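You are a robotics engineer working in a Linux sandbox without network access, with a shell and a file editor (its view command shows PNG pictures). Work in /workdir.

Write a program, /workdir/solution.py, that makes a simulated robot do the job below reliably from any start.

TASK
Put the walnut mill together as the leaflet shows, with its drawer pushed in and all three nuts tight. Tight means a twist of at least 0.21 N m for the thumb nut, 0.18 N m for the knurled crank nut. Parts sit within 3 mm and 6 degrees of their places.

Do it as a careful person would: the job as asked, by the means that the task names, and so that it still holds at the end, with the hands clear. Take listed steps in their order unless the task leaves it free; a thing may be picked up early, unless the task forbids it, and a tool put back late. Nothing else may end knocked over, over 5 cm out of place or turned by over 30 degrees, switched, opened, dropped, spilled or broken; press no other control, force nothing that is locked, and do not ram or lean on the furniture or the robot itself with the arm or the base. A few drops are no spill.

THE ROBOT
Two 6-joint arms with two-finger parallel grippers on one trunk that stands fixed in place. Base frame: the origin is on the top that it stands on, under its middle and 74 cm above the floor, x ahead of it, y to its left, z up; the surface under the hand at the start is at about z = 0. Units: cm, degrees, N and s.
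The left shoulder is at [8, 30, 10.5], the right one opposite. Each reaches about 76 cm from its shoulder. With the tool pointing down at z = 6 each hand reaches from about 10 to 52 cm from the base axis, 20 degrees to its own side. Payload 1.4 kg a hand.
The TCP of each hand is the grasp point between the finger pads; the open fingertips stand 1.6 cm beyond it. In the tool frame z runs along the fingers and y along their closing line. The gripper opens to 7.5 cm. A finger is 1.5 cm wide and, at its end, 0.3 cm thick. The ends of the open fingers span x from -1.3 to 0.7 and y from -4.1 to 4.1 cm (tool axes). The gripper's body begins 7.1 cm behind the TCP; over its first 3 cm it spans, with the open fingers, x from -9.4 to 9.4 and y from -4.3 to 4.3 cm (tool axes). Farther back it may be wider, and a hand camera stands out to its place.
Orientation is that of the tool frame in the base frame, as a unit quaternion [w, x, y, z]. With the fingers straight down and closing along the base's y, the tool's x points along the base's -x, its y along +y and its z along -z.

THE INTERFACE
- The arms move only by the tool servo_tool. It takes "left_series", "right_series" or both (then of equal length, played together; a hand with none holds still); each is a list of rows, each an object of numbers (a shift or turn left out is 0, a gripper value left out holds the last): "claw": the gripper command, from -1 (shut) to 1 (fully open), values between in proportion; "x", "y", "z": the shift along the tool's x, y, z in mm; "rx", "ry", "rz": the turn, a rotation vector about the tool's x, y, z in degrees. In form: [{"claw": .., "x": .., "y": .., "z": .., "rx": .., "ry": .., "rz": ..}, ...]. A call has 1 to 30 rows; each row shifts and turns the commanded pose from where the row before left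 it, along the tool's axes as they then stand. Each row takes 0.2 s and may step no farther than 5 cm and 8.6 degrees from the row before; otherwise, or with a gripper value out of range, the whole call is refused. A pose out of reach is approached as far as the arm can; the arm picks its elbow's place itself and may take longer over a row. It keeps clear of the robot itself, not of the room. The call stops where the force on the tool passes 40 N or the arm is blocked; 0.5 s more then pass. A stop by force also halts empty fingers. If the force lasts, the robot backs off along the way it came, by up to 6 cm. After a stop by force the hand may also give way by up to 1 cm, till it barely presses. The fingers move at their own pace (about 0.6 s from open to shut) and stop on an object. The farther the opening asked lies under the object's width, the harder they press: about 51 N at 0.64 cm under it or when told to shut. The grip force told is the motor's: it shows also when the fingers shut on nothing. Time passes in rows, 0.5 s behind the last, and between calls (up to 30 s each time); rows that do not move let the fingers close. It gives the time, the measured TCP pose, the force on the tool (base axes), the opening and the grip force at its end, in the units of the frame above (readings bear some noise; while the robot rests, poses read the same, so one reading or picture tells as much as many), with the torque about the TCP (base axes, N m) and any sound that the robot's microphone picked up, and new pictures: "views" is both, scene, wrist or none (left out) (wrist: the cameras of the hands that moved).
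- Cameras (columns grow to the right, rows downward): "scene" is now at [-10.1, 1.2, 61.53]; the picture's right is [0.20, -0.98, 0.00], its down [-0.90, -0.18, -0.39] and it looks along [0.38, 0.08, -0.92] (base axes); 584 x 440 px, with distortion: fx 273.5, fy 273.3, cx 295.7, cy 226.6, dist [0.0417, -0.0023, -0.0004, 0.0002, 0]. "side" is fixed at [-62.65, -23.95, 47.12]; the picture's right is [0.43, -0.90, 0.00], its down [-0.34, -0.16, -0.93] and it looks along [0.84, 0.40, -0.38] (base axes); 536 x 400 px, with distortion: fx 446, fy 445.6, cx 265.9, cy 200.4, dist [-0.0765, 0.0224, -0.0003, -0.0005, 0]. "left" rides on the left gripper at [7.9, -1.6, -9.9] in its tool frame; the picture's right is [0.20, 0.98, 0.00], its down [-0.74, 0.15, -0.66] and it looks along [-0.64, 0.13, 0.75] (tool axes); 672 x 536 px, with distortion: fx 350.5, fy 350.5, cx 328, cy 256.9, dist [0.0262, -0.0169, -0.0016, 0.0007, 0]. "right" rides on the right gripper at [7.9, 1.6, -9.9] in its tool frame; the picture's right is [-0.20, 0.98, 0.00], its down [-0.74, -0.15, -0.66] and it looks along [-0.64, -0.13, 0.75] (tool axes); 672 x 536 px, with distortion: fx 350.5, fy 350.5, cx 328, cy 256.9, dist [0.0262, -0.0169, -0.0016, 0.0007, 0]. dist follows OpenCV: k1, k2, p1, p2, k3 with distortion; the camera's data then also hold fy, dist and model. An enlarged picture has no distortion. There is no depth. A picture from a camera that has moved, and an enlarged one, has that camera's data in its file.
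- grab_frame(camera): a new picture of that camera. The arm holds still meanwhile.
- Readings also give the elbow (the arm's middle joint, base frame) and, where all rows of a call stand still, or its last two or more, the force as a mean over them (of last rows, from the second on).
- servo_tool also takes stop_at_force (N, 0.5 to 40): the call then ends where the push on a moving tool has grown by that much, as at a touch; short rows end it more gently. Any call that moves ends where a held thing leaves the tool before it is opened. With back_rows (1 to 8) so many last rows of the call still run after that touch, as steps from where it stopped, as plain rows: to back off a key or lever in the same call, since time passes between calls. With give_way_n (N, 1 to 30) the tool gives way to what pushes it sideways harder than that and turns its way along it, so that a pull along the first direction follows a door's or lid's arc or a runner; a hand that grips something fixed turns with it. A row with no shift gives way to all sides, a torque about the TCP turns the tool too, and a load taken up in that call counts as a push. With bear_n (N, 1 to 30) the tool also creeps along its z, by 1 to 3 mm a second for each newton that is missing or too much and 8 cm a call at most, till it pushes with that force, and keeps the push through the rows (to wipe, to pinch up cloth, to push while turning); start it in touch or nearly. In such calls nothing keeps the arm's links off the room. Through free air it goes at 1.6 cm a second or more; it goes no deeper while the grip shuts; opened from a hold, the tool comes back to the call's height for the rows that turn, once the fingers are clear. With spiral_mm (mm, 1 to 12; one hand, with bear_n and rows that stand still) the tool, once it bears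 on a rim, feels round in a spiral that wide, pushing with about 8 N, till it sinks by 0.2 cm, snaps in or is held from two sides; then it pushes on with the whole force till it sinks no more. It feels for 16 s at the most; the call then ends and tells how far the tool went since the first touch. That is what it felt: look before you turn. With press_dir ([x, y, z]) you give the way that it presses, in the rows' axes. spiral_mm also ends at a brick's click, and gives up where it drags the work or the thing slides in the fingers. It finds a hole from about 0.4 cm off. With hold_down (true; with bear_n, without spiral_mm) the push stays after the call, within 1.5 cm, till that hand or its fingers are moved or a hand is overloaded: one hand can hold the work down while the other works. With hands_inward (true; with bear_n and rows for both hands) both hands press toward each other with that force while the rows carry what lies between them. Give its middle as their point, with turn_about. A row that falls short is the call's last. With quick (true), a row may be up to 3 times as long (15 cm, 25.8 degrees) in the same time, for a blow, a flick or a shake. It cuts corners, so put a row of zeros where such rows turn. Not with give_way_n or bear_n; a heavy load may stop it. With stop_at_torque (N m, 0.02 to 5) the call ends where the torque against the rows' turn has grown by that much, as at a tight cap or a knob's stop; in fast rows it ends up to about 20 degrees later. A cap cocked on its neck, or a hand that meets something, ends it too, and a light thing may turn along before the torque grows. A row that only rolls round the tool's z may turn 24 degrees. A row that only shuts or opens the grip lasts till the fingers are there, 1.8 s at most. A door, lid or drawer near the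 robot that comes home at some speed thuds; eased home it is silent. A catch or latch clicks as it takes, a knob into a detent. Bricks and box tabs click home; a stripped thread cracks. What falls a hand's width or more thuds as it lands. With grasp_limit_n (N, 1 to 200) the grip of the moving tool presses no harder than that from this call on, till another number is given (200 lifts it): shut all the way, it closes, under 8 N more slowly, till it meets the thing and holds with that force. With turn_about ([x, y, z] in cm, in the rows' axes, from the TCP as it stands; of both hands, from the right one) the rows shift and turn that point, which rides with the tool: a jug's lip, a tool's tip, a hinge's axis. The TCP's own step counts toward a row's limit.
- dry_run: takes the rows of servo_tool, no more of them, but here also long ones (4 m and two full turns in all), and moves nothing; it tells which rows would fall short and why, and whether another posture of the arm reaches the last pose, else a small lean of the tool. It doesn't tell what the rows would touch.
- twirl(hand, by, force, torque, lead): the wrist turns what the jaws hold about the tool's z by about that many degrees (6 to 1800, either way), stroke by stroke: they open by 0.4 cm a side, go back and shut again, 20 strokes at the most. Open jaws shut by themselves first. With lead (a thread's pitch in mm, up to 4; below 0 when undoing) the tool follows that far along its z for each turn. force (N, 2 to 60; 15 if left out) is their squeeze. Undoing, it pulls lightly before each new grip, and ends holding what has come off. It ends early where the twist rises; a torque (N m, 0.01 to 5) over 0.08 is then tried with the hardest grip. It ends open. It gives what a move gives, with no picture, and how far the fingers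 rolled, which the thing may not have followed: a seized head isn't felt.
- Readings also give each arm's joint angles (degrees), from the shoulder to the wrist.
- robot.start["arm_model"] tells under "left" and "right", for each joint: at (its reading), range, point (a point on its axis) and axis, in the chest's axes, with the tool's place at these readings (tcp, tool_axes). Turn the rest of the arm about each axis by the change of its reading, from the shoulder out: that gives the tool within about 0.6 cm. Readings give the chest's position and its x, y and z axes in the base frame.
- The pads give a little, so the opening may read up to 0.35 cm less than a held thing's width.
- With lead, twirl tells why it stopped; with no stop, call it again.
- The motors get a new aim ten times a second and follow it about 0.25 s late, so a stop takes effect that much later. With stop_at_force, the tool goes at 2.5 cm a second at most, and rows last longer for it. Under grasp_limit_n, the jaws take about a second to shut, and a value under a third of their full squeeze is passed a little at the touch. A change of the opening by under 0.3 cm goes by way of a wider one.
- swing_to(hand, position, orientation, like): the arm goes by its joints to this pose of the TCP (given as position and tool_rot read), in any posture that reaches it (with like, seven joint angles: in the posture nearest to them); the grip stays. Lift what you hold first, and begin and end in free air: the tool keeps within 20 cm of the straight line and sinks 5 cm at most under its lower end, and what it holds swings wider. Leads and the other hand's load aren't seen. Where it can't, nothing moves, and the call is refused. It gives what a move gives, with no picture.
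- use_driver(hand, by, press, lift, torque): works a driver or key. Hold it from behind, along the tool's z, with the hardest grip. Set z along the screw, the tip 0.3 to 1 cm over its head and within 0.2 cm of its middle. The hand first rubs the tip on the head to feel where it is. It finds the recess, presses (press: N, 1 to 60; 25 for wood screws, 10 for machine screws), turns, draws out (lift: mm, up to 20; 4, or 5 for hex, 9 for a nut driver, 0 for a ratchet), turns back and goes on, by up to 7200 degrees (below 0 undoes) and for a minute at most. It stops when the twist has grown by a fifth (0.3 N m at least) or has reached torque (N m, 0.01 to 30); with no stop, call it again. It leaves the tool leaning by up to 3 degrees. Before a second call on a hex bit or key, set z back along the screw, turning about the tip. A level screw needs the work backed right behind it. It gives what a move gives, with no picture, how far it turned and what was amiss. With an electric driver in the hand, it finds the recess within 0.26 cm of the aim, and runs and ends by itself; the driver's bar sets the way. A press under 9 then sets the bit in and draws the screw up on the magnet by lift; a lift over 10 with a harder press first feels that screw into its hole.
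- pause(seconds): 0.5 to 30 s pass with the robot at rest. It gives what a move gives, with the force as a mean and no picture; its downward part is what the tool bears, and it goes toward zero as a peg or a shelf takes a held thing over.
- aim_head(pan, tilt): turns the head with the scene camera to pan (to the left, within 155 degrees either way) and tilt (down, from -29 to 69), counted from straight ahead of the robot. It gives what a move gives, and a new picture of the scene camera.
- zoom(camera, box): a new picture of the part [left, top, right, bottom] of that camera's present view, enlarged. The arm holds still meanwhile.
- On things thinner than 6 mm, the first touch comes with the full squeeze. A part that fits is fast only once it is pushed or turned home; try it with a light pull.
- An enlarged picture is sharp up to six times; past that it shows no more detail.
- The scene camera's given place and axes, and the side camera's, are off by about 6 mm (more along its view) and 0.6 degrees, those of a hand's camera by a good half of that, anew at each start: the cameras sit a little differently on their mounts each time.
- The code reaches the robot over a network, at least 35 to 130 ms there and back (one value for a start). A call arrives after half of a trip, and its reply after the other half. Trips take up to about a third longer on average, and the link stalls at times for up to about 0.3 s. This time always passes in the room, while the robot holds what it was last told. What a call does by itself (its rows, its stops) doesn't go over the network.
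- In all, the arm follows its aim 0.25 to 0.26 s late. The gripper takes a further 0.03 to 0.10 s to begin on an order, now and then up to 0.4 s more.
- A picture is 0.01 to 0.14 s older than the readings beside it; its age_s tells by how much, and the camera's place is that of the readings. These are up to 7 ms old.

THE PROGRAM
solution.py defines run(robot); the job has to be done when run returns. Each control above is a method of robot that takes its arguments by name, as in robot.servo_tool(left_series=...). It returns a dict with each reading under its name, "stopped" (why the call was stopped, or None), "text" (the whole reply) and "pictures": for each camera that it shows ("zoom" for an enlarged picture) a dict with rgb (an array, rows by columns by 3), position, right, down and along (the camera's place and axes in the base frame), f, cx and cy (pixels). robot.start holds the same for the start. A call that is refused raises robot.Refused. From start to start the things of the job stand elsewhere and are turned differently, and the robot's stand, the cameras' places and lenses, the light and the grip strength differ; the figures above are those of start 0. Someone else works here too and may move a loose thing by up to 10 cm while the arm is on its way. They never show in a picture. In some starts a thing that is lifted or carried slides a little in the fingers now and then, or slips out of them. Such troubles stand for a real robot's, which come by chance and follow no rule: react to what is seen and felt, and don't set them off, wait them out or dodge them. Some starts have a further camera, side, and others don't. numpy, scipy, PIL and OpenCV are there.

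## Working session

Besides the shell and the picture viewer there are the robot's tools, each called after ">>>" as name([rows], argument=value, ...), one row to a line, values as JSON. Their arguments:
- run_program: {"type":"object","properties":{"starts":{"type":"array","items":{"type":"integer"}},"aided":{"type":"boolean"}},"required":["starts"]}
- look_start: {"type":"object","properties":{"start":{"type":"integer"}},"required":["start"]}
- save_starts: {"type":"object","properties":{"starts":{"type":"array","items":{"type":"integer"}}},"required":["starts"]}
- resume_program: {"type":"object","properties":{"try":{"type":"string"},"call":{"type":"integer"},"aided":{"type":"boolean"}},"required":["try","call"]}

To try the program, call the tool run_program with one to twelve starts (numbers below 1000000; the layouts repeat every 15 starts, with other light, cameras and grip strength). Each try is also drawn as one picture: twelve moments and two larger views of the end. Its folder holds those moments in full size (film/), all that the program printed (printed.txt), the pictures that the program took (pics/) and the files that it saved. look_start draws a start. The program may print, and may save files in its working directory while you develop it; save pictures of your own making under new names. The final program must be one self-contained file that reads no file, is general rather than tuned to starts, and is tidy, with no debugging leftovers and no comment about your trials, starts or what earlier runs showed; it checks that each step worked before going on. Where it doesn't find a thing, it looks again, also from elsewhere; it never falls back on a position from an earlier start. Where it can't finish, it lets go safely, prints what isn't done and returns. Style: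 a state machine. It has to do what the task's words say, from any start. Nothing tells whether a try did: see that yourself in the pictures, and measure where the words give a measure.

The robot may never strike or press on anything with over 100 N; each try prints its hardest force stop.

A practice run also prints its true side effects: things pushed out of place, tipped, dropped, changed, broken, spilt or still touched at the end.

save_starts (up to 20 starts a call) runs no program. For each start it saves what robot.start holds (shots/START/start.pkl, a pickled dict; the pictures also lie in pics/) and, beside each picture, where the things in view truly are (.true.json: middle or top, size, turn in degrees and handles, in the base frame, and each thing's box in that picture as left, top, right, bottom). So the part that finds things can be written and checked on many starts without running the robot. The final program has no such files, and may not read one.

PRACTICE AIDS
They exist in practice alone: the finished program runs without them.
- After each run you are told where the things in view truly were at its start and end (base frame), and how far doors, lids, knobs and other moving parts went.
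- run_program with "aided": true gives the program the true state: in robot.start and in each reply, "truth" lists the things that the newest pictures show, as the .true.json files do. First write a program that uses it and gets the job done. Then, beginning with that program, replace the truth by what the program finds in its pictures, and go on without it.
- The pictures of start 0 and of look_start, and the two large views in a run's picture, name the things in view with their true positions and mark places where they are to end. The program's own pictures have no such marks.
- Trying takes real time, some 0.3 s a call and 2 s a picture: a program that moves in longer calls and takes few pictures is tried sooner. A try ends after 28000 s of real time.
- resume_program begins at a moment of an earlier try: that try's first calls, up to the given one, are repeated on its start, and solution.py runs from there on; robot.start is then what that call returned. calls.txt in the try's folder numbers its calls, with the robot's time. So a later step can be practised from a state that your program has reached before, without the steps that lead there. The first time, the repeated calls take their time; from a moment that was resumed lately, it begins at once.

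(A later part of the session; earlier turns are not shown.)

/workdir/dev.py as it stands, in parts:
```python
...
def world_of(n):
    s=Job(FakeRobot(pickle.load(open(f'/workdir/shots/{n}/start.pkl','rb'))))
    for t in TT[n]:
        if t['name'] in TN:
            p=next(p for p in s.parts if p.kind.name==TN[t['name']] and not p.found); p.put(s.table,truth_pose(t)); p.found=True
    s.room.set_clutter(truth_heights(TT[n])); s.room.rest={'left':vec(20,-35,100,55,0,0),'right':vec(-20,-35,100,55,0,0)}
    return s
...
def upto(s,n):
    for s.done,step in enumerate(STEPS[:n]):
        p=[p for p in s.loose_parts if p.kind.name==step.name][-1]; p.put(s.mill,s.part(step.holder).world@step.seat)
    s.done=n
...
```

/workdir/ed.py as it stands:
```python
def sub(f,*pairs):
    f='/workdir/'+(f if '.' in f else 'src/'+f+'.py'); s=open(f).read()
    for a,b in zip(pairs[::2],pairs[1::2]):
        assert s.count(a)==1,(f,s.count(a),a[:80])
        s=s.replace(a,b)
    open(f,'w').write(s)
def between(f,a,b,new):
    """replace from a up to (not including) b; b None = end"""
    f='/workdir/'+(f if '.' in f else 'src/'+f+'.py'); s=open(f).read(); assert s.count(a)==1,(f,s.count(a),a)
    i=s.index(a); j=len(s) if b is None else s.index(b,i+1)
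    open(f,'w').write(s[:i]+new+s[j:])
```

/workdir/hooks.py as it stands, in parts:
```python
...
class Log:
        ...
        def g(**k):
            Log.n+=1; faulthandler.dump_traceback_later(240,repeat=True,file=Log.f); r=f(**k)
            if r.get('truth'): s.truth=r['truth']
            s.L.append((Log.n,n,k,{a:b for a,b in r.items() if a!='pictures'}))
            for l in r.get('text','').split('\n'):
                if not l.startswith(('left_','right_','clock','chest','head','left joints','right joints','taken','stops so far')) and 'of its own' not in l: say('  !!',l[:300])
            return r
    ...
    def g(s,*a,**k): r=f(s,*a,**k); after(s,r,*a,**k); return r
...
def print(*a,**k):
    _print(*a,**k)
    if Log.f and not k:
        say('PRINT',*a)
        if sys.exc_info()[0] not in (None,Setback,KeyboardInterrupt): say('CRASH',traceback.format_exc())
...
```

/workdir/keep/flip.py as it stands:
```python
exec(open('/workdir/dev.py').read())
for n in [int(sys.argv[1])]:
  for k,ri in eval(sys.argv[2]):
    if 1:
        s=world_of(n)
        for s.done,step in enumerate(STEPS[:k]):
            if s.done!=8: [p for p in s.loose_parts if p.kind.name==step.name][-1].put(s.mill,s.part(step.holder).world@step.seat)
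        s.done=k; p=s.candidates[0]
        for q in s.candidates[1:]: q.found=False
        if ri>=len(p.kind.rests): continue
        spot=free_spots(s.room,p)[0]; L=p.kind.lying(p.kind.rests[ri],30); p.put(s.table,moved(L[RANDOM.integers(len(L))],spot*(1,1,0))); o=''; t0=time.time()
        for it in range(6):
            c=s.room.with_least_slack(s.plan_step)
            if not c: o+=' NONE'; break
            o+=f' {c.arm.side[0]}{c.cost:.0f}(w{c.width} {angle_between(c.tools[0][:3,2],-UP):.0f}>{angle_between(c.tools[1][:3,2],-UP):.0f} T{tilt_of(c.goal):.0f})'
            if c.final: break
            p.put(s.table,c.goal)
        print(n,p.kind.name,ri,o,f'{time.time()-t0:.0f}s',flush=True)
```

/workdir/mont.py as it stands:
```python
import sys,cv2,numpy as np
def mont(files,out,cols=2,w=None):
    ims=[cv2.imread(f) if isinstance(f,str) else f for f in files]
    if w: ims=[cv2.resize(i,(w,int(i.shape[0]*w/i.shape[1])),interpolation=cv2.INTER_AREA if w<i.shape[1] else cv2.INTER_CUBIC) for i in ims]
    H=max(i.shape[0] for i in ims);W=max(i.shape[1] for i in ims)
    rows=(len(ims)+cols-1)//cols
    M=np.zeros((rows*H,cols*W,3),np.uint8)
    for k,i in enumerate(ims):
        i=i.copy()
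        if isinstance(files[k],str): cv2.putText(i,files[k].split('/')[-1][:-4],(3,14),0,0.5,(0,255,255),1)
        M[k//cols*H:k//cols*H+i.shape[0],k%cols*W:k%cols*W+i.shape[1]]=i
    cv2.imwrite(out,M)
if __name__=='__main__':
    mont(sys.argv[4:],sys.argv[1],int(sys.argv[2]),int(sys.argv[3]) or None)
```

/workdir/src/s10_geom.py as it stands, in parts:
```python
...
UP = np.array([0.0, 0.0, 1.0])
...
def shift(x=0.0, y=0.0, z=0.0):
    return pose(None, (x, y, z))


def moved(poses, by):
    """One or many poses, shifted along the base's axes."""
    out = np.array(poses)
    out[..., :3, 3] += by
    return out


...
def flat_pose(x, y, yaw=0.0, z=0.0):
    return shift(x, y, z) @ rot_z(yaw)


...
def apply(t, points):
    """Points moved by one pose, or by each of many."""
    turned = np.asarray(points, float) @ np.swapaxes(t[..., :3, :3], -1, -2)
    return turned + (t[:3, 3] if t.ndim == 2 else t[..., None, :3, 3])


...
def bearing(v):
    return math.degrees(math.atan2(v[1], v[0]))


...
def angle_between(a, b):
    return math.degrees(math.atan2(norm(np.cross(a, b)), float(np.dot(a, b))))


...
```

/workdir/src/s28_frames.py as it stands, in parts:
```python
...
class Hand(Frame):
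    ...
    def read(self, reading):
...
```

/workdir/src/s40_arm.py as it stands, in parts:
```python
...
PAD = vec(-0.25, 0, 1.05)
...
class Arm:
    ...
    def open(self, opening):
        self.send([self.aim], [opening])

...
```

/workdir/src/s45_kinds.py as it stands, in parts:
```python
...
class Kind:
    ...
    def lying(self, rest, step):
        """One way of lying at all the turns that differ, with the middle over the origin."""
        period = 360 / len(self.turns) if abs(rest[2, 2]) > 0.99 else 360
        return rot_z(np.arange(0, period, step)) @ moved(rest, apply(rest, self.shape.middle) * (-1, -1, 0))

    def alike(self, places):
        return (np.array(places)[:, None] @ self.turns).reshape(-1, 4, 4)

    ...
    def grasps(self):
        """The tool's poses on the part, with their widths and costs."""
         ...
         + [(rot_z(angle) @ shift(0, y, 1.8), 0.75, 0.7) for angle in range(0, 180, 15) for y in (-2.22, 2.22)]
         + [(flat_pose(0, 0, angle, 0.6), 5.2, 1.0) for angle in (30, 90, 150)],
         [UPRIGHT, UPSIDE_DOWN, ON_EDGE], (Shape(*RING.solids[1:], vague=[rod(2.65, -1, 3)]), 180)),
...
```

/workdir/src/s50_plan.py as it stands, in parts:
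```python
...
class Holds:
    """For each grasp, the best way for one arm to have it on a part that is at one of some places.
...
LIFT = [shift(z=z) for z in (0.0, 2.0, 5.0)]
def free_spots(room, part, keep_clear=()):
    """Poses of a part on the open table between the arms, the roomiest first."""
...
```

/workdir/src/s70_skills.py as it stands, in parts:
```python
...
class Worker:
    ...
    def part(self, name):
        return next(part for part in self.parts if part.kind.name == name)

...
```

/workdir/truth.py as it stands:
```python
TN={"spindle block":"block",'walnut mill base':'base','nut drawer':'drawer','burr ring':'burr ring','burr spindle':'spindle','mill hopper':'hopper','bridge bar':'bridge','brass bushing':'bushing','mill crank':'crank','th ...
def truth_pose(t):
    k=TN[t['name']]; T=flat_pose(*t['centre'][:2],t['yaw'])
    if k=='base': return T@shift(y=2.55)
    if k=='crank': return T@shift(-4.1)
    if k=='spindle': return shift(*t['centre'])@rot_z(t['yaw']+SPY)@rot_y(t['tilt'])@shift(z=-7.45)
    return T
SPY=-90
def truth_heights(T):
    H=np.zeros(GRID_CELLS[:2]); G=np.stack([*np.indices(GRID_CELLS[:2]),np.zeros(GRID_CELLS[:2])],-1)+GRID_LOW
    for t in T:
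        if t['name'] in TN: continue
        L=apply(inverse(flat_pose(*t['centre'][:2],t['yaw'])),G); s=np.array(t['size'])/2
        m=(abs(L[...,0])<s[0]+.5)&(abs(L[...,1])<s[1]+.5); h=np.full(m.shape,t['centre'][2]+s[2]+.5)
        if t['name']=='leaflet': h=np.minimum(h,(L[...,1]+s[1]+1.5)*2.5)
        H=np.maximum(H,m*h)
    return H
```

```bash
cd /workdir && export OMP_NUM_THREADS=1; timeout 500 python3 keep/flip.py 6 "[(9,1),(9,2)]" > /tmp/o1 & cat > /tmp/b.py <<'E'
exec(open('/workdir/dev.py').read())
s=world_of(6); upto(s,1); p=s.part('burr ring'); K=p.kind; spot=free_spots(s.room,p)[0]; print(spot,len(K.grasps[0]))
C=[]
for rest in K.rests:
    P=moved(K.lying(rest,30),spot*(1,1,0))
    C.append(np.min([Holds(s.room,a,K.grasps,K.alike(P),LIFT[::2],[p]).cost for a in [s.arms['right']]],0))
for a,b in ((1,2),(2,0),(1,0)):
    t=C[a]+C[b]; print(a,b,[(round(t[k],1),K.grasps[1][k],apply(K.grasps[0][k],PAD).round(1),K.grasps[0][k][:3,1].round(1)) for k in np.argsort(t)[:3]])
for a in (1,2):
  for k in np.flatnonzero(np.isfinite(C[a]))[::6][:70]: g=K.grasps[0][k]; print(a,round(C[a][k],1),K.grasps[1][k],apply(g,PAD).round(1)[2],round(bearing(g[:3,1])),round(angle_between(g[:3,2],UP)),end=' | ')
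  print()
E
time python3 /tmp/b.py; cat /tmp/o1
```

```text
[14.   0.   0.5] 1165
1 2 [(np.float64(inf), np.float64(5.2), array([0. , 0. , 1.8]), array([0., 1., 0.])), (np.float64(inf), np.float64(5.2), array([0. , 0. , 1.8]), array([0., 1., 0.])), (np.float64(inf), np.float64(5.2), array([0. , 0. , 1.8]), array([0., 1., 0.]))]
2 0 [(np.float64(inf), np.float64(5.2), array([0. , 0. , 1.8]), array([0., 1., 0.])), (np.float64(inf), np.float64(5.2), array([0. , 0. , 1.8]), array([0., 1., 0.])), (np.float64(inf), np.float64(5.2), array([0. , 0. , 1.8]), array([0., 1., 0.]))]
1 0 [(np.float64(inf), np.float64(5.2), array([0. , 0. , 1.8]), array([0., 1., 0.])), (np.float64(inf), np.float64(5.2), array([0. , 0. , 1.8]), array([0., 1., 0.])), (np.float64(inf), np.float64(5.2), array([0. , 0. , 1.8]), array([0., 1., 0.]))]
1 0.2 5.2 0.6 120 0 | 1 0.3 5.2 0.6 120 30 | 1 0.4 5.2 0.6 120 5 | 1 0.3 5.2 0.6 180 25 | 1 1.1 5.2 0.6 180 25 | 1 0.2 5.2 0.6 -120 5 | 1 0.5 5.2 0.6 -120 35 | 
2 0.1 5.2 1.8 90 105 | 2 1.1 5.2 1.8 90 135 | 2 0.4 5.2 1.8 90 105 | 2 0.1 5.2 1.8 90 75 | 2 1.3 5.2 1.8 105 90 | 2 0.7 5.2 1.8 105 130 | 2 0.9 5.2 1.8 105 115 | 2 0.1 5.2 1.8 105 85 | 2 0.6 5.2 1.8 105 45 | 2 2.0 5.2 1.8 120 115 | 2 3.1 5.2 1.8 120 115 | 2 1.0 5.2 1.8 120 85 | 2 1.9 5.2 1.8 120 50 | 2 2.0 5.2 1.8 -120 70 | 2 1.4 5.2 1.8 -120 110 | 2 3.2 5.2 1.8 -120 140 | 2 3.6 5.2 1.8 -120 75 | 2 2.2 5.2 1.8 -105 55 | 2 0.3 5.2 1.8 -105 125 | 2 2.2 5.2 1.8 -105 110 | 2 1.0 5.2 1.8 -105 80 | 2 2.9 5.2 1.8 -105 40 | 2 2.2 5.2 0.6 120 110 | 2 1.2 5.2 0.6 120 95 | 2 1.5 5.2 0.6 120 65 | 2 1.7 5.2 0.6 -120 75 | 2 1.3 5.2 0.6 -120 105 | 2 2.2 5.2 0.6 -120 85 | 2 3.6 5.2 0.6 -120 55 | 
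real	0m15.446s
user	0m15.028s
sys	0m0.203s
```

```bash
cd /workdir && cat > /tmp/e.py <<'E'
from ed import *
sub('s45_kinds',"+ [(flat_pose(0, 0, angle, 0.6), 5.2, 1.0) for angle in (30, 90, 150)],","+ [(flat_pose(0, 0, 90, 0.6), 5.2, 1.0), (shift(z=0.4), 6.6, 3.0)],")
E
PYTHONPATH=. python3 /tmp/e.py; export OMP_NUM_THREADS=1; timeout 200 python3 keep/flip.py 6 "[(1,1)]"; cat /tmp/o1
```

```text
(no output)
```

```bash
cd /workdir && ps aux | grep -v grep | grep -E "python|flip" ; ls; wc -l src/*.py; diff -r bak/src_m src
```

```text
agent     8660  0.0  0.0   7696  3204 ?        S    13:55   0:00 timeout 500 python3 keep/flip.py 6 [(9,1),(9,2)]
__pycache__
bak
build.sh
dev.py
ed.py
exp
f.sh
hist.py
hooks.py
keep
l.sh
mont.py
ortho.py
pics
plot.py
runs
shots
solution.py
src
start0
t.sh
tr.sh
truth.py
turns.py
tw.py
v.py
   253 src/s10_geom.py
   215 src/s20_shapes.py
    48 src/s25_parts.py
   163 src/s28_frames.py
   243 src/s30_fit.py
   237 src/s40_arm.py
   116 src/s45_kinds.py
    81 src/s47_steps.py
   448 src/s50_plan.py
   169 src/s60_find.py
   348 src/s70_skills.py
   505 src/s80_job.py
  2826 total
diff -r bak/src_m/s45_kinds.py src/s45_kinds.py
23a24
>         self.flip = turned_about(UPSIDE_DOWN, shape.middle)
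84c85
<          + [(shift(z=0.6) @ rot_z(90), 5.2, 1.0)],
---
>          + [(flat_pose(0, 0, 90, 0.6), 5.2, 1.0), (shift(z=0.4), 6.6, 3.0)],
91a93,94
>     """handled: it has been lifted and not set down since, so it may have fallen any way up."""
> 
95c98
<         self.found = False
---
>         self.found = self.handled = False
diff -r bak/src_m/s50_plan.py src/s50_plan.py
11a12
> RAISED, TUCKED = (-15, 85, 60), (-35, 120, 80)  # Shoulder, elbow and pitch.
197c198
<             via[:, 1:4] += (vec(-15, 85, 60) - via[:, 1:4]) * RANDOM.uniform(0, 1, (count, 1))
---
>             via[:, 1:4] += (RANDOM.choice([RAISED, RAISED, TUCKED], count) - via[:, 1:4]) * RANDOM.uniform(0, 1, (count, 1))
diff -r bak/src_m/s60_find.py src/s60_find.py
146c146,147
<         merit = (fit.support() + 0.4 * self.fill(part.world[None])[0] - 0.12 * (not part.lies_as_usual)
---
>         merit = (fit.support() + 0.4 * self.fill(part.world[None])[0]
>                  - (0.03 if part.handled else 0.12) * (not part.lies_as_usual)
diff -r bak/src_m/s70_skills.py src/s70_skills.py
123a124,129
>     def on_table(self, part):
>         return part.parent is self.table and bool(part.corners[:, 2].min() < 0.4)
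> 
>     def has_fallen(self, part):
>         return part.handled and self.on_table(part)
> 
128c134
<         elif part.parent is self.table and part.corners[:, 2].min() < 0.4:
---
>         elif self.on_table(part):
138,139c144,146
<         corners, merits = apply(part.local, part.shape.corners), {}
<         for slip in SLIPS:
---
>         starts = [part.world] + [part.world @ part.kind.flip] * self.has_fallen(part)
>         prior, merits = part.belief.covariance.copy(), {}
>         for k, slip in enumerate(SLIPS):
141,143c148,153
<             fit = Fit(pairs, self.occluders).search()
<             moved_by = np.linalg.norm(apply(part.local, part.shape.corners) - corners, axis=1).max()
<             merits[fit.undo()] = agreement(fit.sights) - 0.025 * len(merits) - min(0.08 * moved_by, 0.12)
---
>             for start in starts:
>                 with part.imagined(start):
>                     corners = apply(part.local, part.shape.corners)
>                     fit = Fit(pairs, self.occluders).search()
>                     moved_by = np.linalg.norm(apply(part.local, part.shape.corners) - corners, axis=1).max()
>                     merits[fit.undo()] = agreement(fit.sights) - 0.025 * k - min(0.08 * moved_by, 0.12)
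146c156
<             part.belief.covariance = next(iter(merits)).prior
---
>             part.belief.covariance = prior
182c192
<         unsure = [part for part in shown if fit.support(part) < CLEARLY_SEEN - 0.1 * (part is self.mill)]
---
>         unsure = [p for p in shown if fit.support(p) < CLEARLY_SEEN - 0.1 * (p is self.mill) or self.has_fallen(p)]
261c271,273
<             demand(gap(before(0), arm.hand.world)[1] < 15, f"the {part.kind.name} has been turned")
---
>             if gap(before(0), arm.hand.world)[1] > 15:
>                 part.missed_at.clear()
>                 raise Setback(f"the {part.kind.name} lies another way round")
269c281
<         arm.held = part.put(arm.hand)
---
>         arm.held, part.handled = part.put(arm.hand), True
diff -r bak/src_m/s80_job.py src/s80_job.py
252a253
>         part.handled = False
```

```bash
cd /workdir && kill 8660 8662; cat src/s45_kinds.py src/s47_steps.py src/s50_plan.py
```

```text
# ----------------------------------------------------------------------------
# How each part can lie and be held.
# ----------------------------------------------------------------------------

ROUND = np.arange(0, 360, 10)
LEANS = np.arange(-180, 180, 5)


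class Kind:
    """A kind of part.

    turns: the turns about its axis that make no difference to a hand.
    pinches: where the pads may hold it: (pose with y along the closing line, width, how poor a hold it is).
    tips: how it can lie on the table, as turns from upright; the usual way comes first.
    marks: the shape by which an almost round part shows its turn, and after how many degrees that repeats.
    slants: how it can lie with one end propped on another thing.
    """

    def __init__(self, name, shape, colours, turns, pinches, tips, marks=None, slants=()):
        self.name, self.shape, self.pinches, self.marks = name, shape, pinches, marks
        self.colours, self.round = colours.split(), turns is ROUND
        self.flip = turned_about(UPSIDE_DOWN, shape.middle)
        self.turns = rot_z(np.array(turns, float))
        self.rests, self.slants = ([moved(tip, -UP * apply(tip, shape.corners)[:, 2].min()) for tip in some]
                                   for some in (tips, slants))

    def lying(self, rest, step):
        """One way of lying at all the turns that differ, with the middle over the origin."""
        period = 360 / len(self.turns) if abs(rest[2, 2]) > 0.99 else 360
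        return rot_z(np.arange(0, period, step)) @ moved(rest, apply(rest, self.shape.middle) * (-1, -1, 0))

    def alike(self, places):
        return (np.array(places)[:, None] @ self.turns).reshape(-1, 4, 4)

    @cached_property
    def grasps(self):
        """The tool's poses on the part, with their widths and costs."""
        found = []
        for pinch, width, cost in self.pinches:
            tools = pinch @ rot_y(-LEANS) @ DOWN @ shift(*-PAD)
            fingers = FINGER_BALLS[:, :3] + np.outer(FINGER_BALLS[:, 4], (0, width / 2 + 0.3, 0))
            palm = ARM_BALLS["left"][ARM_BALLS["left"][:, 4] == 6]
            room = self.shape.distance(apply(tools, palm[:, :3]).reshape(-1, 3)).reshape(len(tools), -1) - palm[:, 3]
            clear = ~self.shape.contains(apply(tools, fingers)).any(1) & (room.min(1) > 0.8)
            found += [(tool, width, cost) for tool in tools[clear]]
        return [np.array(column) for column in zip(*found)]


def both_ways(*pinches):
    return [(at @ rot_z(angle), width, cost) for at, width, cost in pinches for angle in (0, 180)]


def across(width, *heights):
    """Pinches across a round part; the first height is the best."""
    return [(shift(z=z), width, 0.3 * k) for k, z in enumerate(heights)]


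UPRIGHT, UPSIDE_DOWN, ON_EDGE = np.eye(4), rot_y(180), rot_y(90)
DRAWER_KNOB, CRANK_KNOB, KNOB_WIDTH = vec(0, -6.65, 2.4), vec(8.25, 0, 3.0), 2.52
KINDS = {kind.name: kind for kind in (
    Kind("base", BASE, "green mahogany", [0], [], [UPRIGHT]),
    Kind("leaflet", LEAFLET, "paper", [0], [], [UPRIGHT]),
    Kind("drawer", DRAWER, "pine mahogany", [0],
         both_ways(*[(shift(x, -4.03, 3.3), 1.15, 0.1 * abs(x)) for x in (-1.5, 0, 1.5)],
                   *[(flat_pose(x, -0.8, 90, 2.8), 0.35, 0.4) for x in (-4.22, 4.22)], (flat_pose(0, -6.2, 90, 2.4), 1.8, 4.0)),
         [UPRIGHT, UPSIDE_DOWN @ rot_x(3), ON_EDGE @ rot_z(-4.4), rot_y(-90) @ rot_z(4.4), rot_x(-90)]),
    Kind("block", BLOCK, "pine", [0, 90, 180, 270], [], [UPRIGHT]),
    Kind("bridge", BRIDGE, "green", [0, 180], [(shift(x, 0, 0.95), 3.0, 0.15 * abs(x)) for x in (-4.2, -2.5, 0, 2.5, 4.2)],
         [UPRIGHT, rot_x(90)]),
    Kind("crank", CRANK, "green pine", [0],
         both_ways(*[(flat_pose(0, 0, angle, 0.92), 2.6, abs(angle) / 60) for angle in (-24, -12, 0, 12, 24)],
                   *[(shift(x, 0, 0.9), 1.64, 0.1 * x) for x in (2.8, 4.8)],
                   *[(shift(*CRANK_KNOB) @ rot_z(angle), KNOB_WIDTH, 1.5) for angle in range(0, 180, 12)]),
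         [UPRIGHT, rot_y(158.5), rot_x(90), rot_x(-90)]),
    Kind("hopper", HOPPER, "cream", ROUND,
         [(shift(0, y, 4.95), 0.3, 0.0) for y in (-4.15, 4.15)] + [(shift(z=0.5), 6.6, 2.0)],
         [UPRIGHT, UPSIDE_DOWN, rot_y(76.6)]),
    Kind("spindle", SPINDLE, "steel", ROUND, across(1.2, 9.0, 7.8, 6.8, 10.2) + [(shift(z=11.4), 1.2, 5.0)],
         [rot_y(96.5)], (Shape(SPINDLE.solids[1]), 90), rot_y(vec(84, 72, 60, 108))),
    Kind("burr ring", RING, "steel", [0, 180],
         [(flat_pose(0, 0, angle, 1.8), 5.2, 0.0) for angle in range(0, 180, 15)]
         + [(rot_z(angle) @ shift(0, y, 1.8), 0.75, 0.7) for angle in range(0, 180, 15) for y in (-2.22, 2.22)]
         + [(flat_pose(0, 0, 90, 0.6), 5.2, 1.0), (shift(z=0.4), 6.6, 3.0)],
         [UPRIGHT, UPSIDE_DOWN, ON_EDGE], (Shape(*RING.solids[1:], vague=[rod(2.65, -1, 3)]), 180)),
    Kind("bushing", BUSHING, "brass", ROUND, across(2.6, 1.98, 1.2), [UPRIGHT, UPSIDE_DOWN, ON_EDGE]),
    Kind("thumb nut", THUMB_NUT, "black", ROUND, across(2.96, 1.1, 0.4), [UPRIGHT, UPSIDE_DOWN, ON_EDGE]),
    Kind("crank nut", CRANK_NUT, "steel", ROUND, across(2.54, 1.1, 0.4), [UPRIGHT, UPSIDE_DOWN, ON_EDGE]))}


class Part(Body):
    """handled: it has been lifted and not set down since, so it may have fallen any way up."""

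    def __init__(self, kind, base):
        super().__init__(kind.shape, base)
        self.kind = kind
        self.found = self.handled = False
        self.missed_at = []
        self.turned = 0.0

    @property
    def lies_as_usual(self):
        return len(self.kind.rests) == 1 or angle_between(self.world[2, :3], self.kind.rests[0][2, :3]) < 30


@contextmanager
def disregarded(parts):
    """Has some found parts out of the plans for a while."""
    for part in parts:
        part.found = False
    try:
        yield
    finally:
        for part in parts:
            part.found = True


# ----------------------------------------------------------------------------
# The leaflet's steps.
# ----------------------------------------------------------------------------


# Where a close fit begins: its distance from the seat, its play, the part that guides it, and the free way before it.
Gate = namedtuple("Gate", "start play guide lead", defaults=("base", 0.35))

# Tilts, for each cm of height, that ease an arm's reach over the mill.
SWAYS = [np.zeros(3)] + [2.7 * heading(angle) for angle in range(0, 360, 90)]


class Step:
    """A part goes to a seat on a holder, through some gates.

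    mouth: how much of the fit a picture should show.
    way: from where it comes, in the mill's axes.
    short: how far from the seat the hand lets go; it is pushed or screwed from there.
    twist: what makes a nut tight; with none it is only run down.
    wiggle: how far it is turned to and fro where it does not go in.
    droop: how far it tips under its own weight until a nut holds it.
    """

    def __init__(self, verb, name, seat, mouth, *gates, holder="base", way=UP, short=0.0, twist=0.0, wiggle=1.5, droop=0.0):
        self.task, self.screwed = f"{verb} the {name}", name.endswith("nut")
        self.name, self.holder, self.seat, self.mouth, self.gates = name, holder, seat, mouth, gates
        self.way, self.short, self.twist, self.wiggle = way, short, twist, wiggle
        self.hover, self.within = gates[0].start + 1.3, 0.12 if short else 0.6
        self.droop = shift(z=0.015 * droop) @ rot_y(droop)

    def offset(self, mill, distance, sway):
        """The move from the seat to a point of the way, tilted by a sway before the narrow gates.

        A level way runs just above its floor, and begins higher still.
        """
        free = np.clip(distance - max(gate.start for gate in self.gates if gate.play <= 0.2), 0, 4.5)
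        rise = (1 - self.way[2]) * (0.27 if distance <= self.hover else 2.8)
        tilt = turned_about(turn(mill[:3, :3] @ sway * free), apply(mill, self.seat[:3, 3]))
        return moved(tilt, mill[:3, :3] @ self.way * distance + UP * rise)

    def moves(self, mill, sway):
        """The moves that the part must be free to make from its seat."""
        distances = np.linspace(self.short, self.hover, 3 + int((self.hover - self.short) / 5))
        return [self.offset(mill, distance, sway) for distance in (*distances, self.hover + 1.2)]

    def holds(self, off, most):
        """Whether a pose, seen from the seat, is straight and on the way no farther out than so much."""
        out = off[:3, 3] @ self.way
        aside = norm(off[:3, 3] - out * self.way)
        return (-0.3 < out < most + self.droop[2, 3] and aside < 0.6 + 0.04 * self.short
                and tilt_of(off) < 6 + 4 * self.screwed + 1.2 * tilt_of(self.droop))


def drawer_step(verb):
    return Step(verb, "drawer", shift(0, -2.23, 1.52), 9.0, Gate(10.45, 0.2), way=vec(0, -1, 0), short=6.5)


def thumb_nut_step(verb, post, twist):
    return Step(verb, "thumb nut", shift(POSTS[post], 0, 17.0), 2.8, Gate(1.8, 0.08), short=0.75, twist=twist)


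CRANK_STEP = Step("fit", "crank", shift(z=12.6), 6.0, Gate(2.3, 0.13, "spindle"), Gate(0.7, 0.08, "spindle"),
                  holder="spindle", wiggle=7.0, droop=14.0)
# One thumb nut alone would tip the bridge, so the first is tightened only once the second is down.
STEPS = (
    drawer_step("push in"),
    Step("fit", "burr ring", shift(z=9.8), 4.5, Gate(0.8, 0.08), wiggle=3.0),
    Step("fit", "spindle", shift(z=6.6), 8.0, Gate(5.2, 1.0), Gate(2.0, 0.15, "burr ring"), Gate(1.2, 0.06)),
    Step("fit", "hopper", shift(z=10.6), 6.0, Gate(10.9, 0.6), Gate(1.2, 0.08, "burr ring")),
    Step("fit", "bridge", shift(z=16.0), 7.0, Gate(5.5, 0.5, "spindle"), Gate(3.9, 0.25, "spindle"),
         Gate(3.25, 0.3, "spindle"), Gate(2.9, 0.08, lead=0.1), Gate(0.68, 0.06)),
    Step("fit", "bushing", shift(z=16.0), 3.0, Gate(5.5, 0.25, "spindle"), Gate(3.9, 0.1, "spindle"),
         Gate(3.2, 0.08, "spindle"), Gate(1.0, 0.08, "bridge")),
    thumb_nut_step("run down", 0, 0.0),
    thumb_nut_step("screw on", 1, 0.21),
    thumb_nut_step("tighten", 0, 0.21),
    CRANK_STEP,
    Step("screw on", "crank nut", shift(z=20.0), 2.8, Gate(1.5, 0.08, "spindle"), short=0.6, twist=0.18),
    drawer_step("check"))


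# ----------------------------------------------------------------------------
# Planning: clearances, ways through the air, and which hand holds a part how.
# ----------------------------------------------------------------------------

GRID_LOW, GRID_CELLS = vec(-30, -85, 0), (131, 171, 50)
GROUND = np.moveaxis(np.indices((*GRID_CELLS[:2], 1)), 0, -1)[:, :, 0] + GRID_LOW
STAND_OFF, PUSH_GAP, KNOB_OPENING = 6.0, 0.7, 4.6
SPARE_OPENINGS = (2.6, 1.5, 0.9)
RELAY_COST = 5.0
RAISED, TUCKED = (-15, 85, 60), (-35, 120, 80)  # Shoulder, elbow and pitch.
LANE_ROOM, SLIDING_RADIUS, MILL_SIDE = 0.8, 9.0, ((6.2, 5.0), (6.8, 9.55))


def cheapest(plans):
    return min((plan for plan in plans if plan and np.isfinite(plan.cost)), key=lambda plan: plan.cost, default=None)


def wrist_out(side, q):
    """How far the wrist stands out from the swivel's axis, on which the arm's posture is not defined."""
    frames = links(side, q)
    return ((frames[4][..., :3, 3] - ROOT[side]) * frames[0][..., :3, 0]).sum(-1)


def strain(side, q):
    """How poor postures are; infinite where the arm folds onto itself or is stretched right out."""
    cost = 2 * np.maximum(1 - joint_room(side, q) / 20, 0) ** 2 + (q[..., 4] / 70) ** 4 + 0.3 * (q[..., 5] / 100) ** 2
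    cost += np.maximum(-q[..., 1] / 25 - 1, 0) ** 2 + np.maximum((62 - q[..., 2]) / 13, 0) ** 2
    return np.where((wrist_out(side, q) < 7) | (q[..., 2] < 28), np.inf, cost)


def way_out(tools):
    """The direction in which open fingers leave what they held: between backward and upward."""
    y, z = tools[..., :3, 1], tools[..., :3, 2]
    way = 0.9 * (UP - y * y[..., 2:]) - z
    return way / np.linalg.norm(way, axis=-1, keepdims=True)


def coming_and_going(tools, opening):
    return [(moved(tools, back * way_out(tools)), opening, 0.2 * back) for back in (0, 1.5, 3.5, STAND_OFF)]


def off_segment(points, a, b):
    a, ray = a[..., None, :], (b - a)[..., None, :]
    share = np.clip(((points - a) * ray).sum(-1, keepdims=True) / (ray ** 2).sum(-1, keepdims=True), 0, 1)
    return np.linalg.norm(points - a - share * ray, axis=-1)


def arm_bulk(side, q, width):
    """Spheres around a whole arm, with a margin around the links that swing."""
    fingers, balls = apply(forward(side, q), [(-2.5, 0, -4.5), (-0.7, 0, -0.3)]), ARM_BALLS[side]
    return Balls(np.vstack([ball_centres(side, q), fingers]),
                 np.r_[balls[:, 3] + np.where(balls[:, 4], 1.5, 0.3), 3.8 + width / 2, 1.6 + width / 2])


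class Room:
    """All that an arm must keep clear of."""

    def __init__(self, arms, parts):
        self.arms, self.parts, self.slack = arms, parts, 0.0
        self.rest = {side: vec(0, -35, 100, 55, 0, 0) for side in SIDES}
        self.failures = {side: np.zeros((0, 6)) for side in SIDES}
        self.set_clutter(np.zeros(GRID_CELLS[:2]))

    def shun(self, arm):
        """Notes that something went wrong in an arm's present posture, so that later plans differ."""
        self.failures[arm.side] = np.vstack([self.failures[arm.side], arm.posture])

    def set_clutter(self, heights):
        grid = np.moveaxis(np.indices(GRID_CELLS, np.float32), 0, -1) + GRID_LOW.astype(np.float32)
        solid = grid[..., 2] < heights[..., None]
        for ball in POLE_BALLS:
            near = tuple(slice(max(int(c) - 7, 0), int(c) + 8) for c in ball[:3] - GRID_LOW)
            solid[near] |= np.linalg.norm(grid[near] - ball[:3], axis=-1) < ball[3]
        for root in ROOT.values():
            solid |= (abs(grid - np.float32(root * (1, 1, 0))) < MOUNT_ROOM).all(-1)
        self.heights = heights
        self.clutter = np.float32(ndimage.distance_transform_edt(~solid) - ndimage.distance_transform_cdt(solid) - 0.3)

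    def choose_rests(self):
        """Finds each arm a high posture in which it is out of the way, and clear of the walls."""
        for side, outward in zip(SIDES, (1, -1)):
            postures = np.array(list(product(outward * np.arange(-40.0, 26, 5), (-35, -20), [100], (45, 60), [0], [0])))
            room = self.clearance(self.arms[side], postures, FULL_OPENING).min(1)
            self.rest[side] = postures[np.argmax(postures @ (outward, -1, 0, -0.3, 0, 0) + 15 * np.minimum(room, 4))]

    def distance(self, points, ignore=()):
        """From the clutter and the parts that no hand holds."""
        near = ndimage.map_coordinates(self.clutter, (points - GRID_LOW).T, order=1, mode="nearest")
        for part in self.parts:
            if part.found and part not in ignore and not isinstance(part.parent, Hand):
                close = np.flatnonzero(cdist(points, [part.middle])[:, 0] < part.shape.radius + 7)
                near[close] = np.minimum(near[close], part.distance(points[close]))
        return near

    def other_arm(self, arm, resting):
        other = self.arms[SIDES[1 - SIDES.index(arm.side)]]
< truncated lines 296-373 >
...ct = np.linspace(arm.posture, solve(arm.side, tools[k]), 9)[1:-1]
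            cost[k] += 10 * hidden.mean() + 4 * np.mean(self.clearance(arm, direct, arm.width, other=other).min(1) < 1) ** 0.5
        return tools[min(best, key=cost.__getitem__)] if best else None

    def route(self, arm, goal):
        """Postures from where the arm is to a goal posture, as clear as can be had; None if there are none."""
        load = apply(arm.held.local, arm.held.shape.skin) if arm.held else None
        other, start = self.other_arm(arm, resting=False), arm.posture
        weights = vec(0.6, 0.6, 0.5, 0.3, 0.25, 0.12)

        def room_at(q):
            room = self.clearance(arm, q, arm.width, load=load, other=other).min(1)
            return np.minimum(room, wrist_out(arm.side, q + arm.hand.misreading) - 4)

        def leg_cost(a, b):
            length = norm((b - a) * weights)
            room = room_at(np.linspace(a, b, 3 + int(length / 1.2)))
            return length * (1 + 25 * np.mean(np.maximum(1 - room / 3.5, 0) ** 2)) + 1e-6 if room.min() > least else np.inf

        least = min(0.8, room_at(np.array([start, goal])).min() - 0.15)
        for count in (40, 120, 300):
            via = start + (goal - start) * np.clip(RANDOM.uniform(-0.3, 1.3, (count, 1)), 0, 1)
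            via[:, 1:4] += (RANDOM.choice([RAISED, RAISED, TUCKED], count) - via[:, 1:4]) * RANDOM.uniform(0, 1, (count, 1))
            via += RANDOM.normal(size=via.shape) * math.sqrt(count)
            via = np.clip(via, JOINT_LOW[arm.side] + 7, JOINT_HIGH[arm.side] - 7)
            via = via[(room_at(via) > 1.5) & (strain(arm.side, via) < 3)]
            nodes = np.vstack([start, goal, via])
            costs = cdist(nodes * weights, nodes * weights) + 1e-6
            known = np.zeros(costs.shape, bool)
            for _ in range(100 + count):
                lengths, next_node = dijkstra(np.where(known, costs, 2.0 * costs) + 2, indices=1, return_predecessors=True)
                if not np.isfinite(lengths[0]):
                    break
                path = [0]
                while path[-1] != 1:
                    path.append(next_node[path[-1]])
                new = [(a, b) for a, b in zip(path, path[1:]) if not known[a, b]]
                if not new:
                    return nodes[path]
                for a, b in new:
                    costs[a, b] = costs[b, a] = leg_cost(nodes[a], nodes[b])
                    known[a, b] = known[b, a] = True
        return None


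class Holds:
    """For each grasp, the best way for one arm to have it on a part that is at one of some places.

    The part must be free to make the given moves from there, and the open hand to come and go at the first of them.
    """

    def __init__(self, room, arm, grasps, places, moves, ignore, wanted=True):
        tools, widths = grasps[:2]
        at = (places[:, None] @ tools).reshape(-1, 4, 4)
        width = np.tile(widths, len(places))
        allowed = np.where(np.tile(np.broadcast_to(wanted, len(tools)), len(places)), 0.0, np.inf)
        carried = room.cost(arm, [(move @ at, width, 0.0) for move in moves[1:]], allowed, ignore)
        costs = []
        for k, spare in enumerate(SPARE_OPENINGS):
            opening = np.minimum(width + spare, FULL_OPENING)
            costs.append(room.cost(arm, coming_and_going(moves[0] @ at, opening), 0.5 * carried + 0.5 * k ** 2, ignore))
        costs = np.reshape(costs, (-1, len(tools)))
        best = costs.argmin(0)
        self.cost, self.place = costs.min(0), places[best % len(places)]
        self.tool = self.place @ tools
        self.width = widths
        self.opening = np.minimum(widths + np.take(SPARE_OPENINGS, best // len(places)), FULL_OPENING)


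class Carry:
    """One arm takes a part and brings it to its seat, or to a spot on the table where it can be taken better."""

    def __init__(self, arm, part, pick, drop, grasp, cost, moves, sway):
        self.arm, self.part, self.cost, self.moves, self.sway = arm, part, cost, moves, sway
        self.grip = inverse(part.world) @ pick.tool[grasp]
        self.width, self.opening = pick.width[grasp], pick.opening[grasp]
        self.goal, self.release = drop.tool[grasp] @ inverse(self.grip), drop.opening[grasp]
        self.tools, self.planned = np.array([pick.tool[grasp], drop.tool[grasp]]), True

    @property
    def final(self):
        return self.sway is not None

    def renew(self, room, goals):
        """Chooses among goals for the part as it now sits in the hand. Tells whether one can be reached."""
        self.grip = inverse(self.part.local)
        grasps, places = (self.grip[None], vec(self.width)), self.part.kind.alike(goals)
        drop = room.with_least_slack(lambda: cheapest([Holds(room, self.arm, grasps, places, self.moves, ())]))
        if drop:
            self.goal, self.release = drop.place[0], drop.opening[0]
        return drop is not None

    def tool_for(self, place):
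        """Where the tool must be for the held part to be at a place; a round part's turn is left as planned."""
        spin = yaw_of(self.grip @ self.part.local) if self.part.kind.round else 0.0
        return place @ rot_z(spin) @ inverse(self.part.local)


LIFT = [shift(z=z) for z in (0.0, 2.0, 5.0)]


def free_spots(room, part, keep_clear=()):
    """Poses of a part on the open table between the arms, the roomiest first."""
    xy = np.array([(x, y, 0.5) for x in range(14, 50, 2) for y in range(-30, 31, 2)], float)
    space = room.distance(xy, [part])
    for other in room.parts:
        if other.found and other is not part:
            space = np.minimum(space, cdist(xy[:, :2], apply(other.world, other.shape.skin)[:, :2]).min(1))
    if len(keep_clear):
        space = np.minimum(space, cdist(xy[:, :2], keep_clear[:, :2]).min(1) - 3)
    reach = np.max([np.linalg.norm(xy[:, :2] - ROOT[side][:2], axis=1) for side in SIDES], 0)
    merit = np.minimum(space - part.shape.radius, 6) - 0.2 * np.maximum(reach - 42, 0) - 0.02 * abs(xy[:, 0] - 26)
    merit[space < 0.6 * part.shape.radius + 1.5] = -np.inf
    spots = []
    while len(spots) < 6 and np.isfinite(merit.max()):
        spots.append(xy[merit.argmax()])
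        merit[np.linalg.norm(xy - spots[-1], axis=1) < 9] = -np.inf
    return spots


def lying_poses(room, part, spot, rests):
    """The ways in which a part fits on a spot."""
    poses = (place for rest in rests for place in moved(part.kind.lying(rest, 30), spot * (1, 1, 0)))
    return [place for place in poses if room.distance(apply(place, part.shape.skin), [part]).min() > 1.5]


def plan_carry(room, part, seats=(), ways_in=(), lift=LIFT, keep_clear=()):
    """The first carry of the best plan that brings a part to one of some seats, or just away if there are none.

    A way in is a sway with the moves that it leads to.
    """
    kind, arms = part.kind, list(room.arms.values())
    poorness = kind.grasps[2]

    def holds_at(places, free_to, wanted=(True, True)):
        return [Holds(room, arm, kind.grasps, kind.alike(places), free_to, [part], some) for arm, some in zip(arms, wanted)]

    def consider(drops, onward, sway=None, moves=LIFT):
        total = to_take + [holds.cost for holds in drops] + onward
        k, grasp = np.unravel_index(total.argmin(), total.shape)
        if np.isfinite(total[k, grasp]):
            plans.append(Carry(arms[k], part, picks[k], drops[k], grasp, total[k, grasp], moves, sway))

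    picks, plans = holds_at([part.world], lift), []
    to_take = np.array([holds.cost for holds in picks]) + poorness
    if not np.isfinite(to_take.min()):
        return None
    to_seat, floor = np.full(to_take.shape, np.inf), to_take.min()
    for sway, moves in ways_in:
        drops = holds_at(seats, moves)
        costs = np.array([holds.cost for holds in drops])
        consider(drops, costs + poorness + 0.6 * norm(sway), sway, moves)
        if plans and cheapest(plans).cost < 7:
            return cheapest(plans)
        to_seat = np.minimum(to_seat, 2 * costs + poorness + 0.6 * norm(sway))
        floor = to_take.min() + RELAY_COST + (to_seat + poorness).min()
    if not np.isfinite(floor):
        return None
    usual = part.lies_as_usual
    wanted = (to_take < to_take.min() + 2) | (to_seat < to_seat.min() + 3) | (room.slack > 0 or not usual)
    stops = []
    for spot in free_spots(room, part, keep_clear):
        if plans and cheapest(plans).cost < floor + 3:
            break
        stops += [holds_at([place], LIFT[::2], wanted)
                  for place in lying_poses(room, part, spot, kind.rests[:1] if usual else kind.rests)]
        ease = np.array([[holds.cost for holds in stop] for stop in stops]).reshape(-1, *to_take.shape)
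        in_hand, onward = to_seat, np.zeros(len(stops))
        for _ in range(3 if seats else 0):
            onward = RELAY_COST + (ease + poorness + in_hand).min((1, 2))
            in_hand = np.minimum(to_seat, (ease + onward[:, None, None]).min(0, initial=np.inf))
        for stop, rest_cost in zip(stops, onward):
            consider(stop, rest_cost)
    return cheapest(plans)


ATTITUDES = np.array([tool_pose((0, 0, 0), azimuth, lean) @ rot_z(roll)
                      for azimuth in range(0, 360, 15) for lean in range(0, 91, 10) for roll in range(-90, 91, 30)
                      if lean or not roll])
LEVEL_ATTITUDES = ATTITUDES[abs(ATTITUDES[:, 2, 1]) < 0.01]


class Push:
    """How shut fingertips best push a part, at a point of it, through a straight stroke."""

    def __init__(self, room, part, point, stroke):
        self.cost, self.part, way = np.inf, part, unit(stroke)
        tools = ATTITUDES[ATTITUDES[:, :3, 2] @ way > -0.2] @ shift(0.12, 0, -1.4)
        fingers = apply(tools, FINGER_BALLS[:, :3])
        ahead = (fingers @ way - np.clip(np.linalg.norm(np.cross(fingers, way), axis=2) - 1, 0, 9)).max(1)
        tools = moved(tools, point - np.outer(ahead + PUSH_GAP, way))
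        for arm in room.arms.values():
            costs = room.cost(arm, coming_and_going(tools, 0.0), 2 * ahead)
            for share, stages in ((0.5, 1), (1.0, 4)):
                with part.imagined(moved(part.world, share * stroke)):
                    costs = room.cost(arm, coming_and_going(moved(tools, share * stroke), 0.0)[:stages], 0.6 * costs)
            if costs.min() < self.cost:
                first = tools[costs.argmin()]
                self.cost, self.arm, self.tools = costs.min(), arm, np.array([first, moved(first, stroke)])


def plan_nudge(room, mill, lane, movable, most):
    """A push of at most so many cm on the mill's side that takes points in front of it clear of all that is not movable."""
    options, foot = [], apply(mill.world, mill.shape.skin)
    least = min(LANE_ROOM / 2, room.distance(foot, [mill]).min() - 0.2)
    for side, along, (out, height), length in product((0, 90, 180), np.linspace(-5, 5, 5), MILL_SIDE, np.arange(0.8, most, 0.3)):
        point = apply(mill.world @ rot_z(side), (out, along, height))
        stroke, lever = -length * heading(yaw_of(mill.world) + side), (point - mill.middle) * (1, 1, 0)
        angle = math.degrees(np.cross(lever, stroke)[2] / (SLIDING_RADIUS ** 2 + lever @ lever))
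        slide = moved(turned_about(rot_z(angle), point), stroke)
        freed = room.distance(apply(slide, lane), [mill, *movable]).min()
        if freed > LANE_ROOM / 2 and room.distance(apply(slide, foot), [mill]).min() > least:
            options.append((length + 0.1 * height - 4 * min(freed, 2 * LANE_ROOM), point, stroke))
    pushes = (Push(room, mill, point, stroke) for _, point, stroke in sorted(options, key=lambda option: option[0])[:25])
    return next((push for push in pushes if np.isfinite(push.cost)), None)


class Strokes:
    """The widest sweep in which one arm can turn a nut on an upright thread: from the first azimuth down to the last."""

    PAD_HEIGHT, STEP = 1.2, 7.5

    def __init__(self, room, arm, nut, seat, other=None):
        self.arm, self.opening = arm, nut.kind.pinches[0][1] + 1.6
        self.cost, self.counterhold = np.inf, None
        azimuths = bearing(seat - ROOT[arm.side]) + self.STEP * np.arange(-13, 14)
        leans = np.arange(18, 61, 6)
        tools = np.array([self.tool(seat, azimuth, lean) for lean in leans for azimuth in azimuths])
        stages = [(moved(tools, UP * rise), self.opening, (-0.15, 0, 0, 0)) for rise in (0, 0.8)]
        costs = room.cost(arm, stages, ignore=[nut], other=other).reshape(len(leans), -1)
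        entries = room.cost(arm, coming_and_going(tools, self.opening)[1:], ignore=[nut], other=other).reshape(costs.shape)
        for lean, cost, entry in zip(leans, costs, entries):
            for low, high in zip(*np.triu_indices(len(azimuths), 4)):
                some = slice(low, high + 1)
                total = cost[some].max() + 0.3 * entry[some].min() + 60 / min(high - low, 17) + (lean / 45) ** 4
                if total < self.cost:
                    self.cost, self.lean, self.first, self.last = total, lean, azimuths[high], azimuths[low]
                    self.entry = azimuths[some][entry[some].argmin()]
                    self.tools = np.array([self.tool(seat, self.first), self.tool(seat, self.last)])

    def tool(self, nut_place, azimuth, lean=None):
        return tool_pose(nut_place + UP * self.PAD_HEIGHT, azimuth, lean or self.lean) @ shift(*-PAD)

    def arc(self, nut_place, start, end, step=7.8):
        return [self.tool(nut_place, a) for a in np.linspace(start, end, 2 + int(abs(end - start) / step))[1:]]

    @property
    def azimuth(self):
        middle = (self.first + self.last) / 2
        return middle + wrap(bearing(self.arm.hand.world[:3, 1]) - 90 - middle)


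def levelled(crank, seat):
    """The crank's pose once it is lifted level under its nut's seat."""
    return shift(*seat - 0.8 * UP) @ rot_z(bearing(crank.world[:3, 0]))


def plan_counterhold(room, crank, nut, seat):
    """The best strokes for one hand on the crank's nut while the other holds the crank level by its knob."""
    level = levelled(crank, seat)
    tools = moved(LEVEL_ATTITUDES @ shift(*-PAD), apply(level, CRANK_KNOB))
    grips, plans = inverse(level) @ tools, []
    for holder, turner in (room.arms.values(), reversed(room.arms.values())):
        costs = room.cost(holder, coming_and_going(crank.world @ grips, KNOB_OPENING), abs(grips[:, 0, 1]))
        with crank.imagined(level):
            costs = room.cost(holder, coming_and_going(tools, KNOB_OPENING), 0.5 * costs)
            away = tools[:, :3, 2] @ (unit(seat - ROOT[turner.side]) + level[:3, 0] - 2 * UP)
            for k in {(costs + weight * away).argmin() for weight in (0.5, 1.5, 4.0)}:
                if np.isfinite(costs[k]):
                    strokes = Strokes(room, turner, nut, seat, arm_bulk(holder.side, solve(holder.side, tools[k]), 2.5))
                    strokes.cost, strokes.counterhold = strokes.cost + costs[k], grips[k]
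                    plans.append(strokes)
    return cheapest(plans)
```

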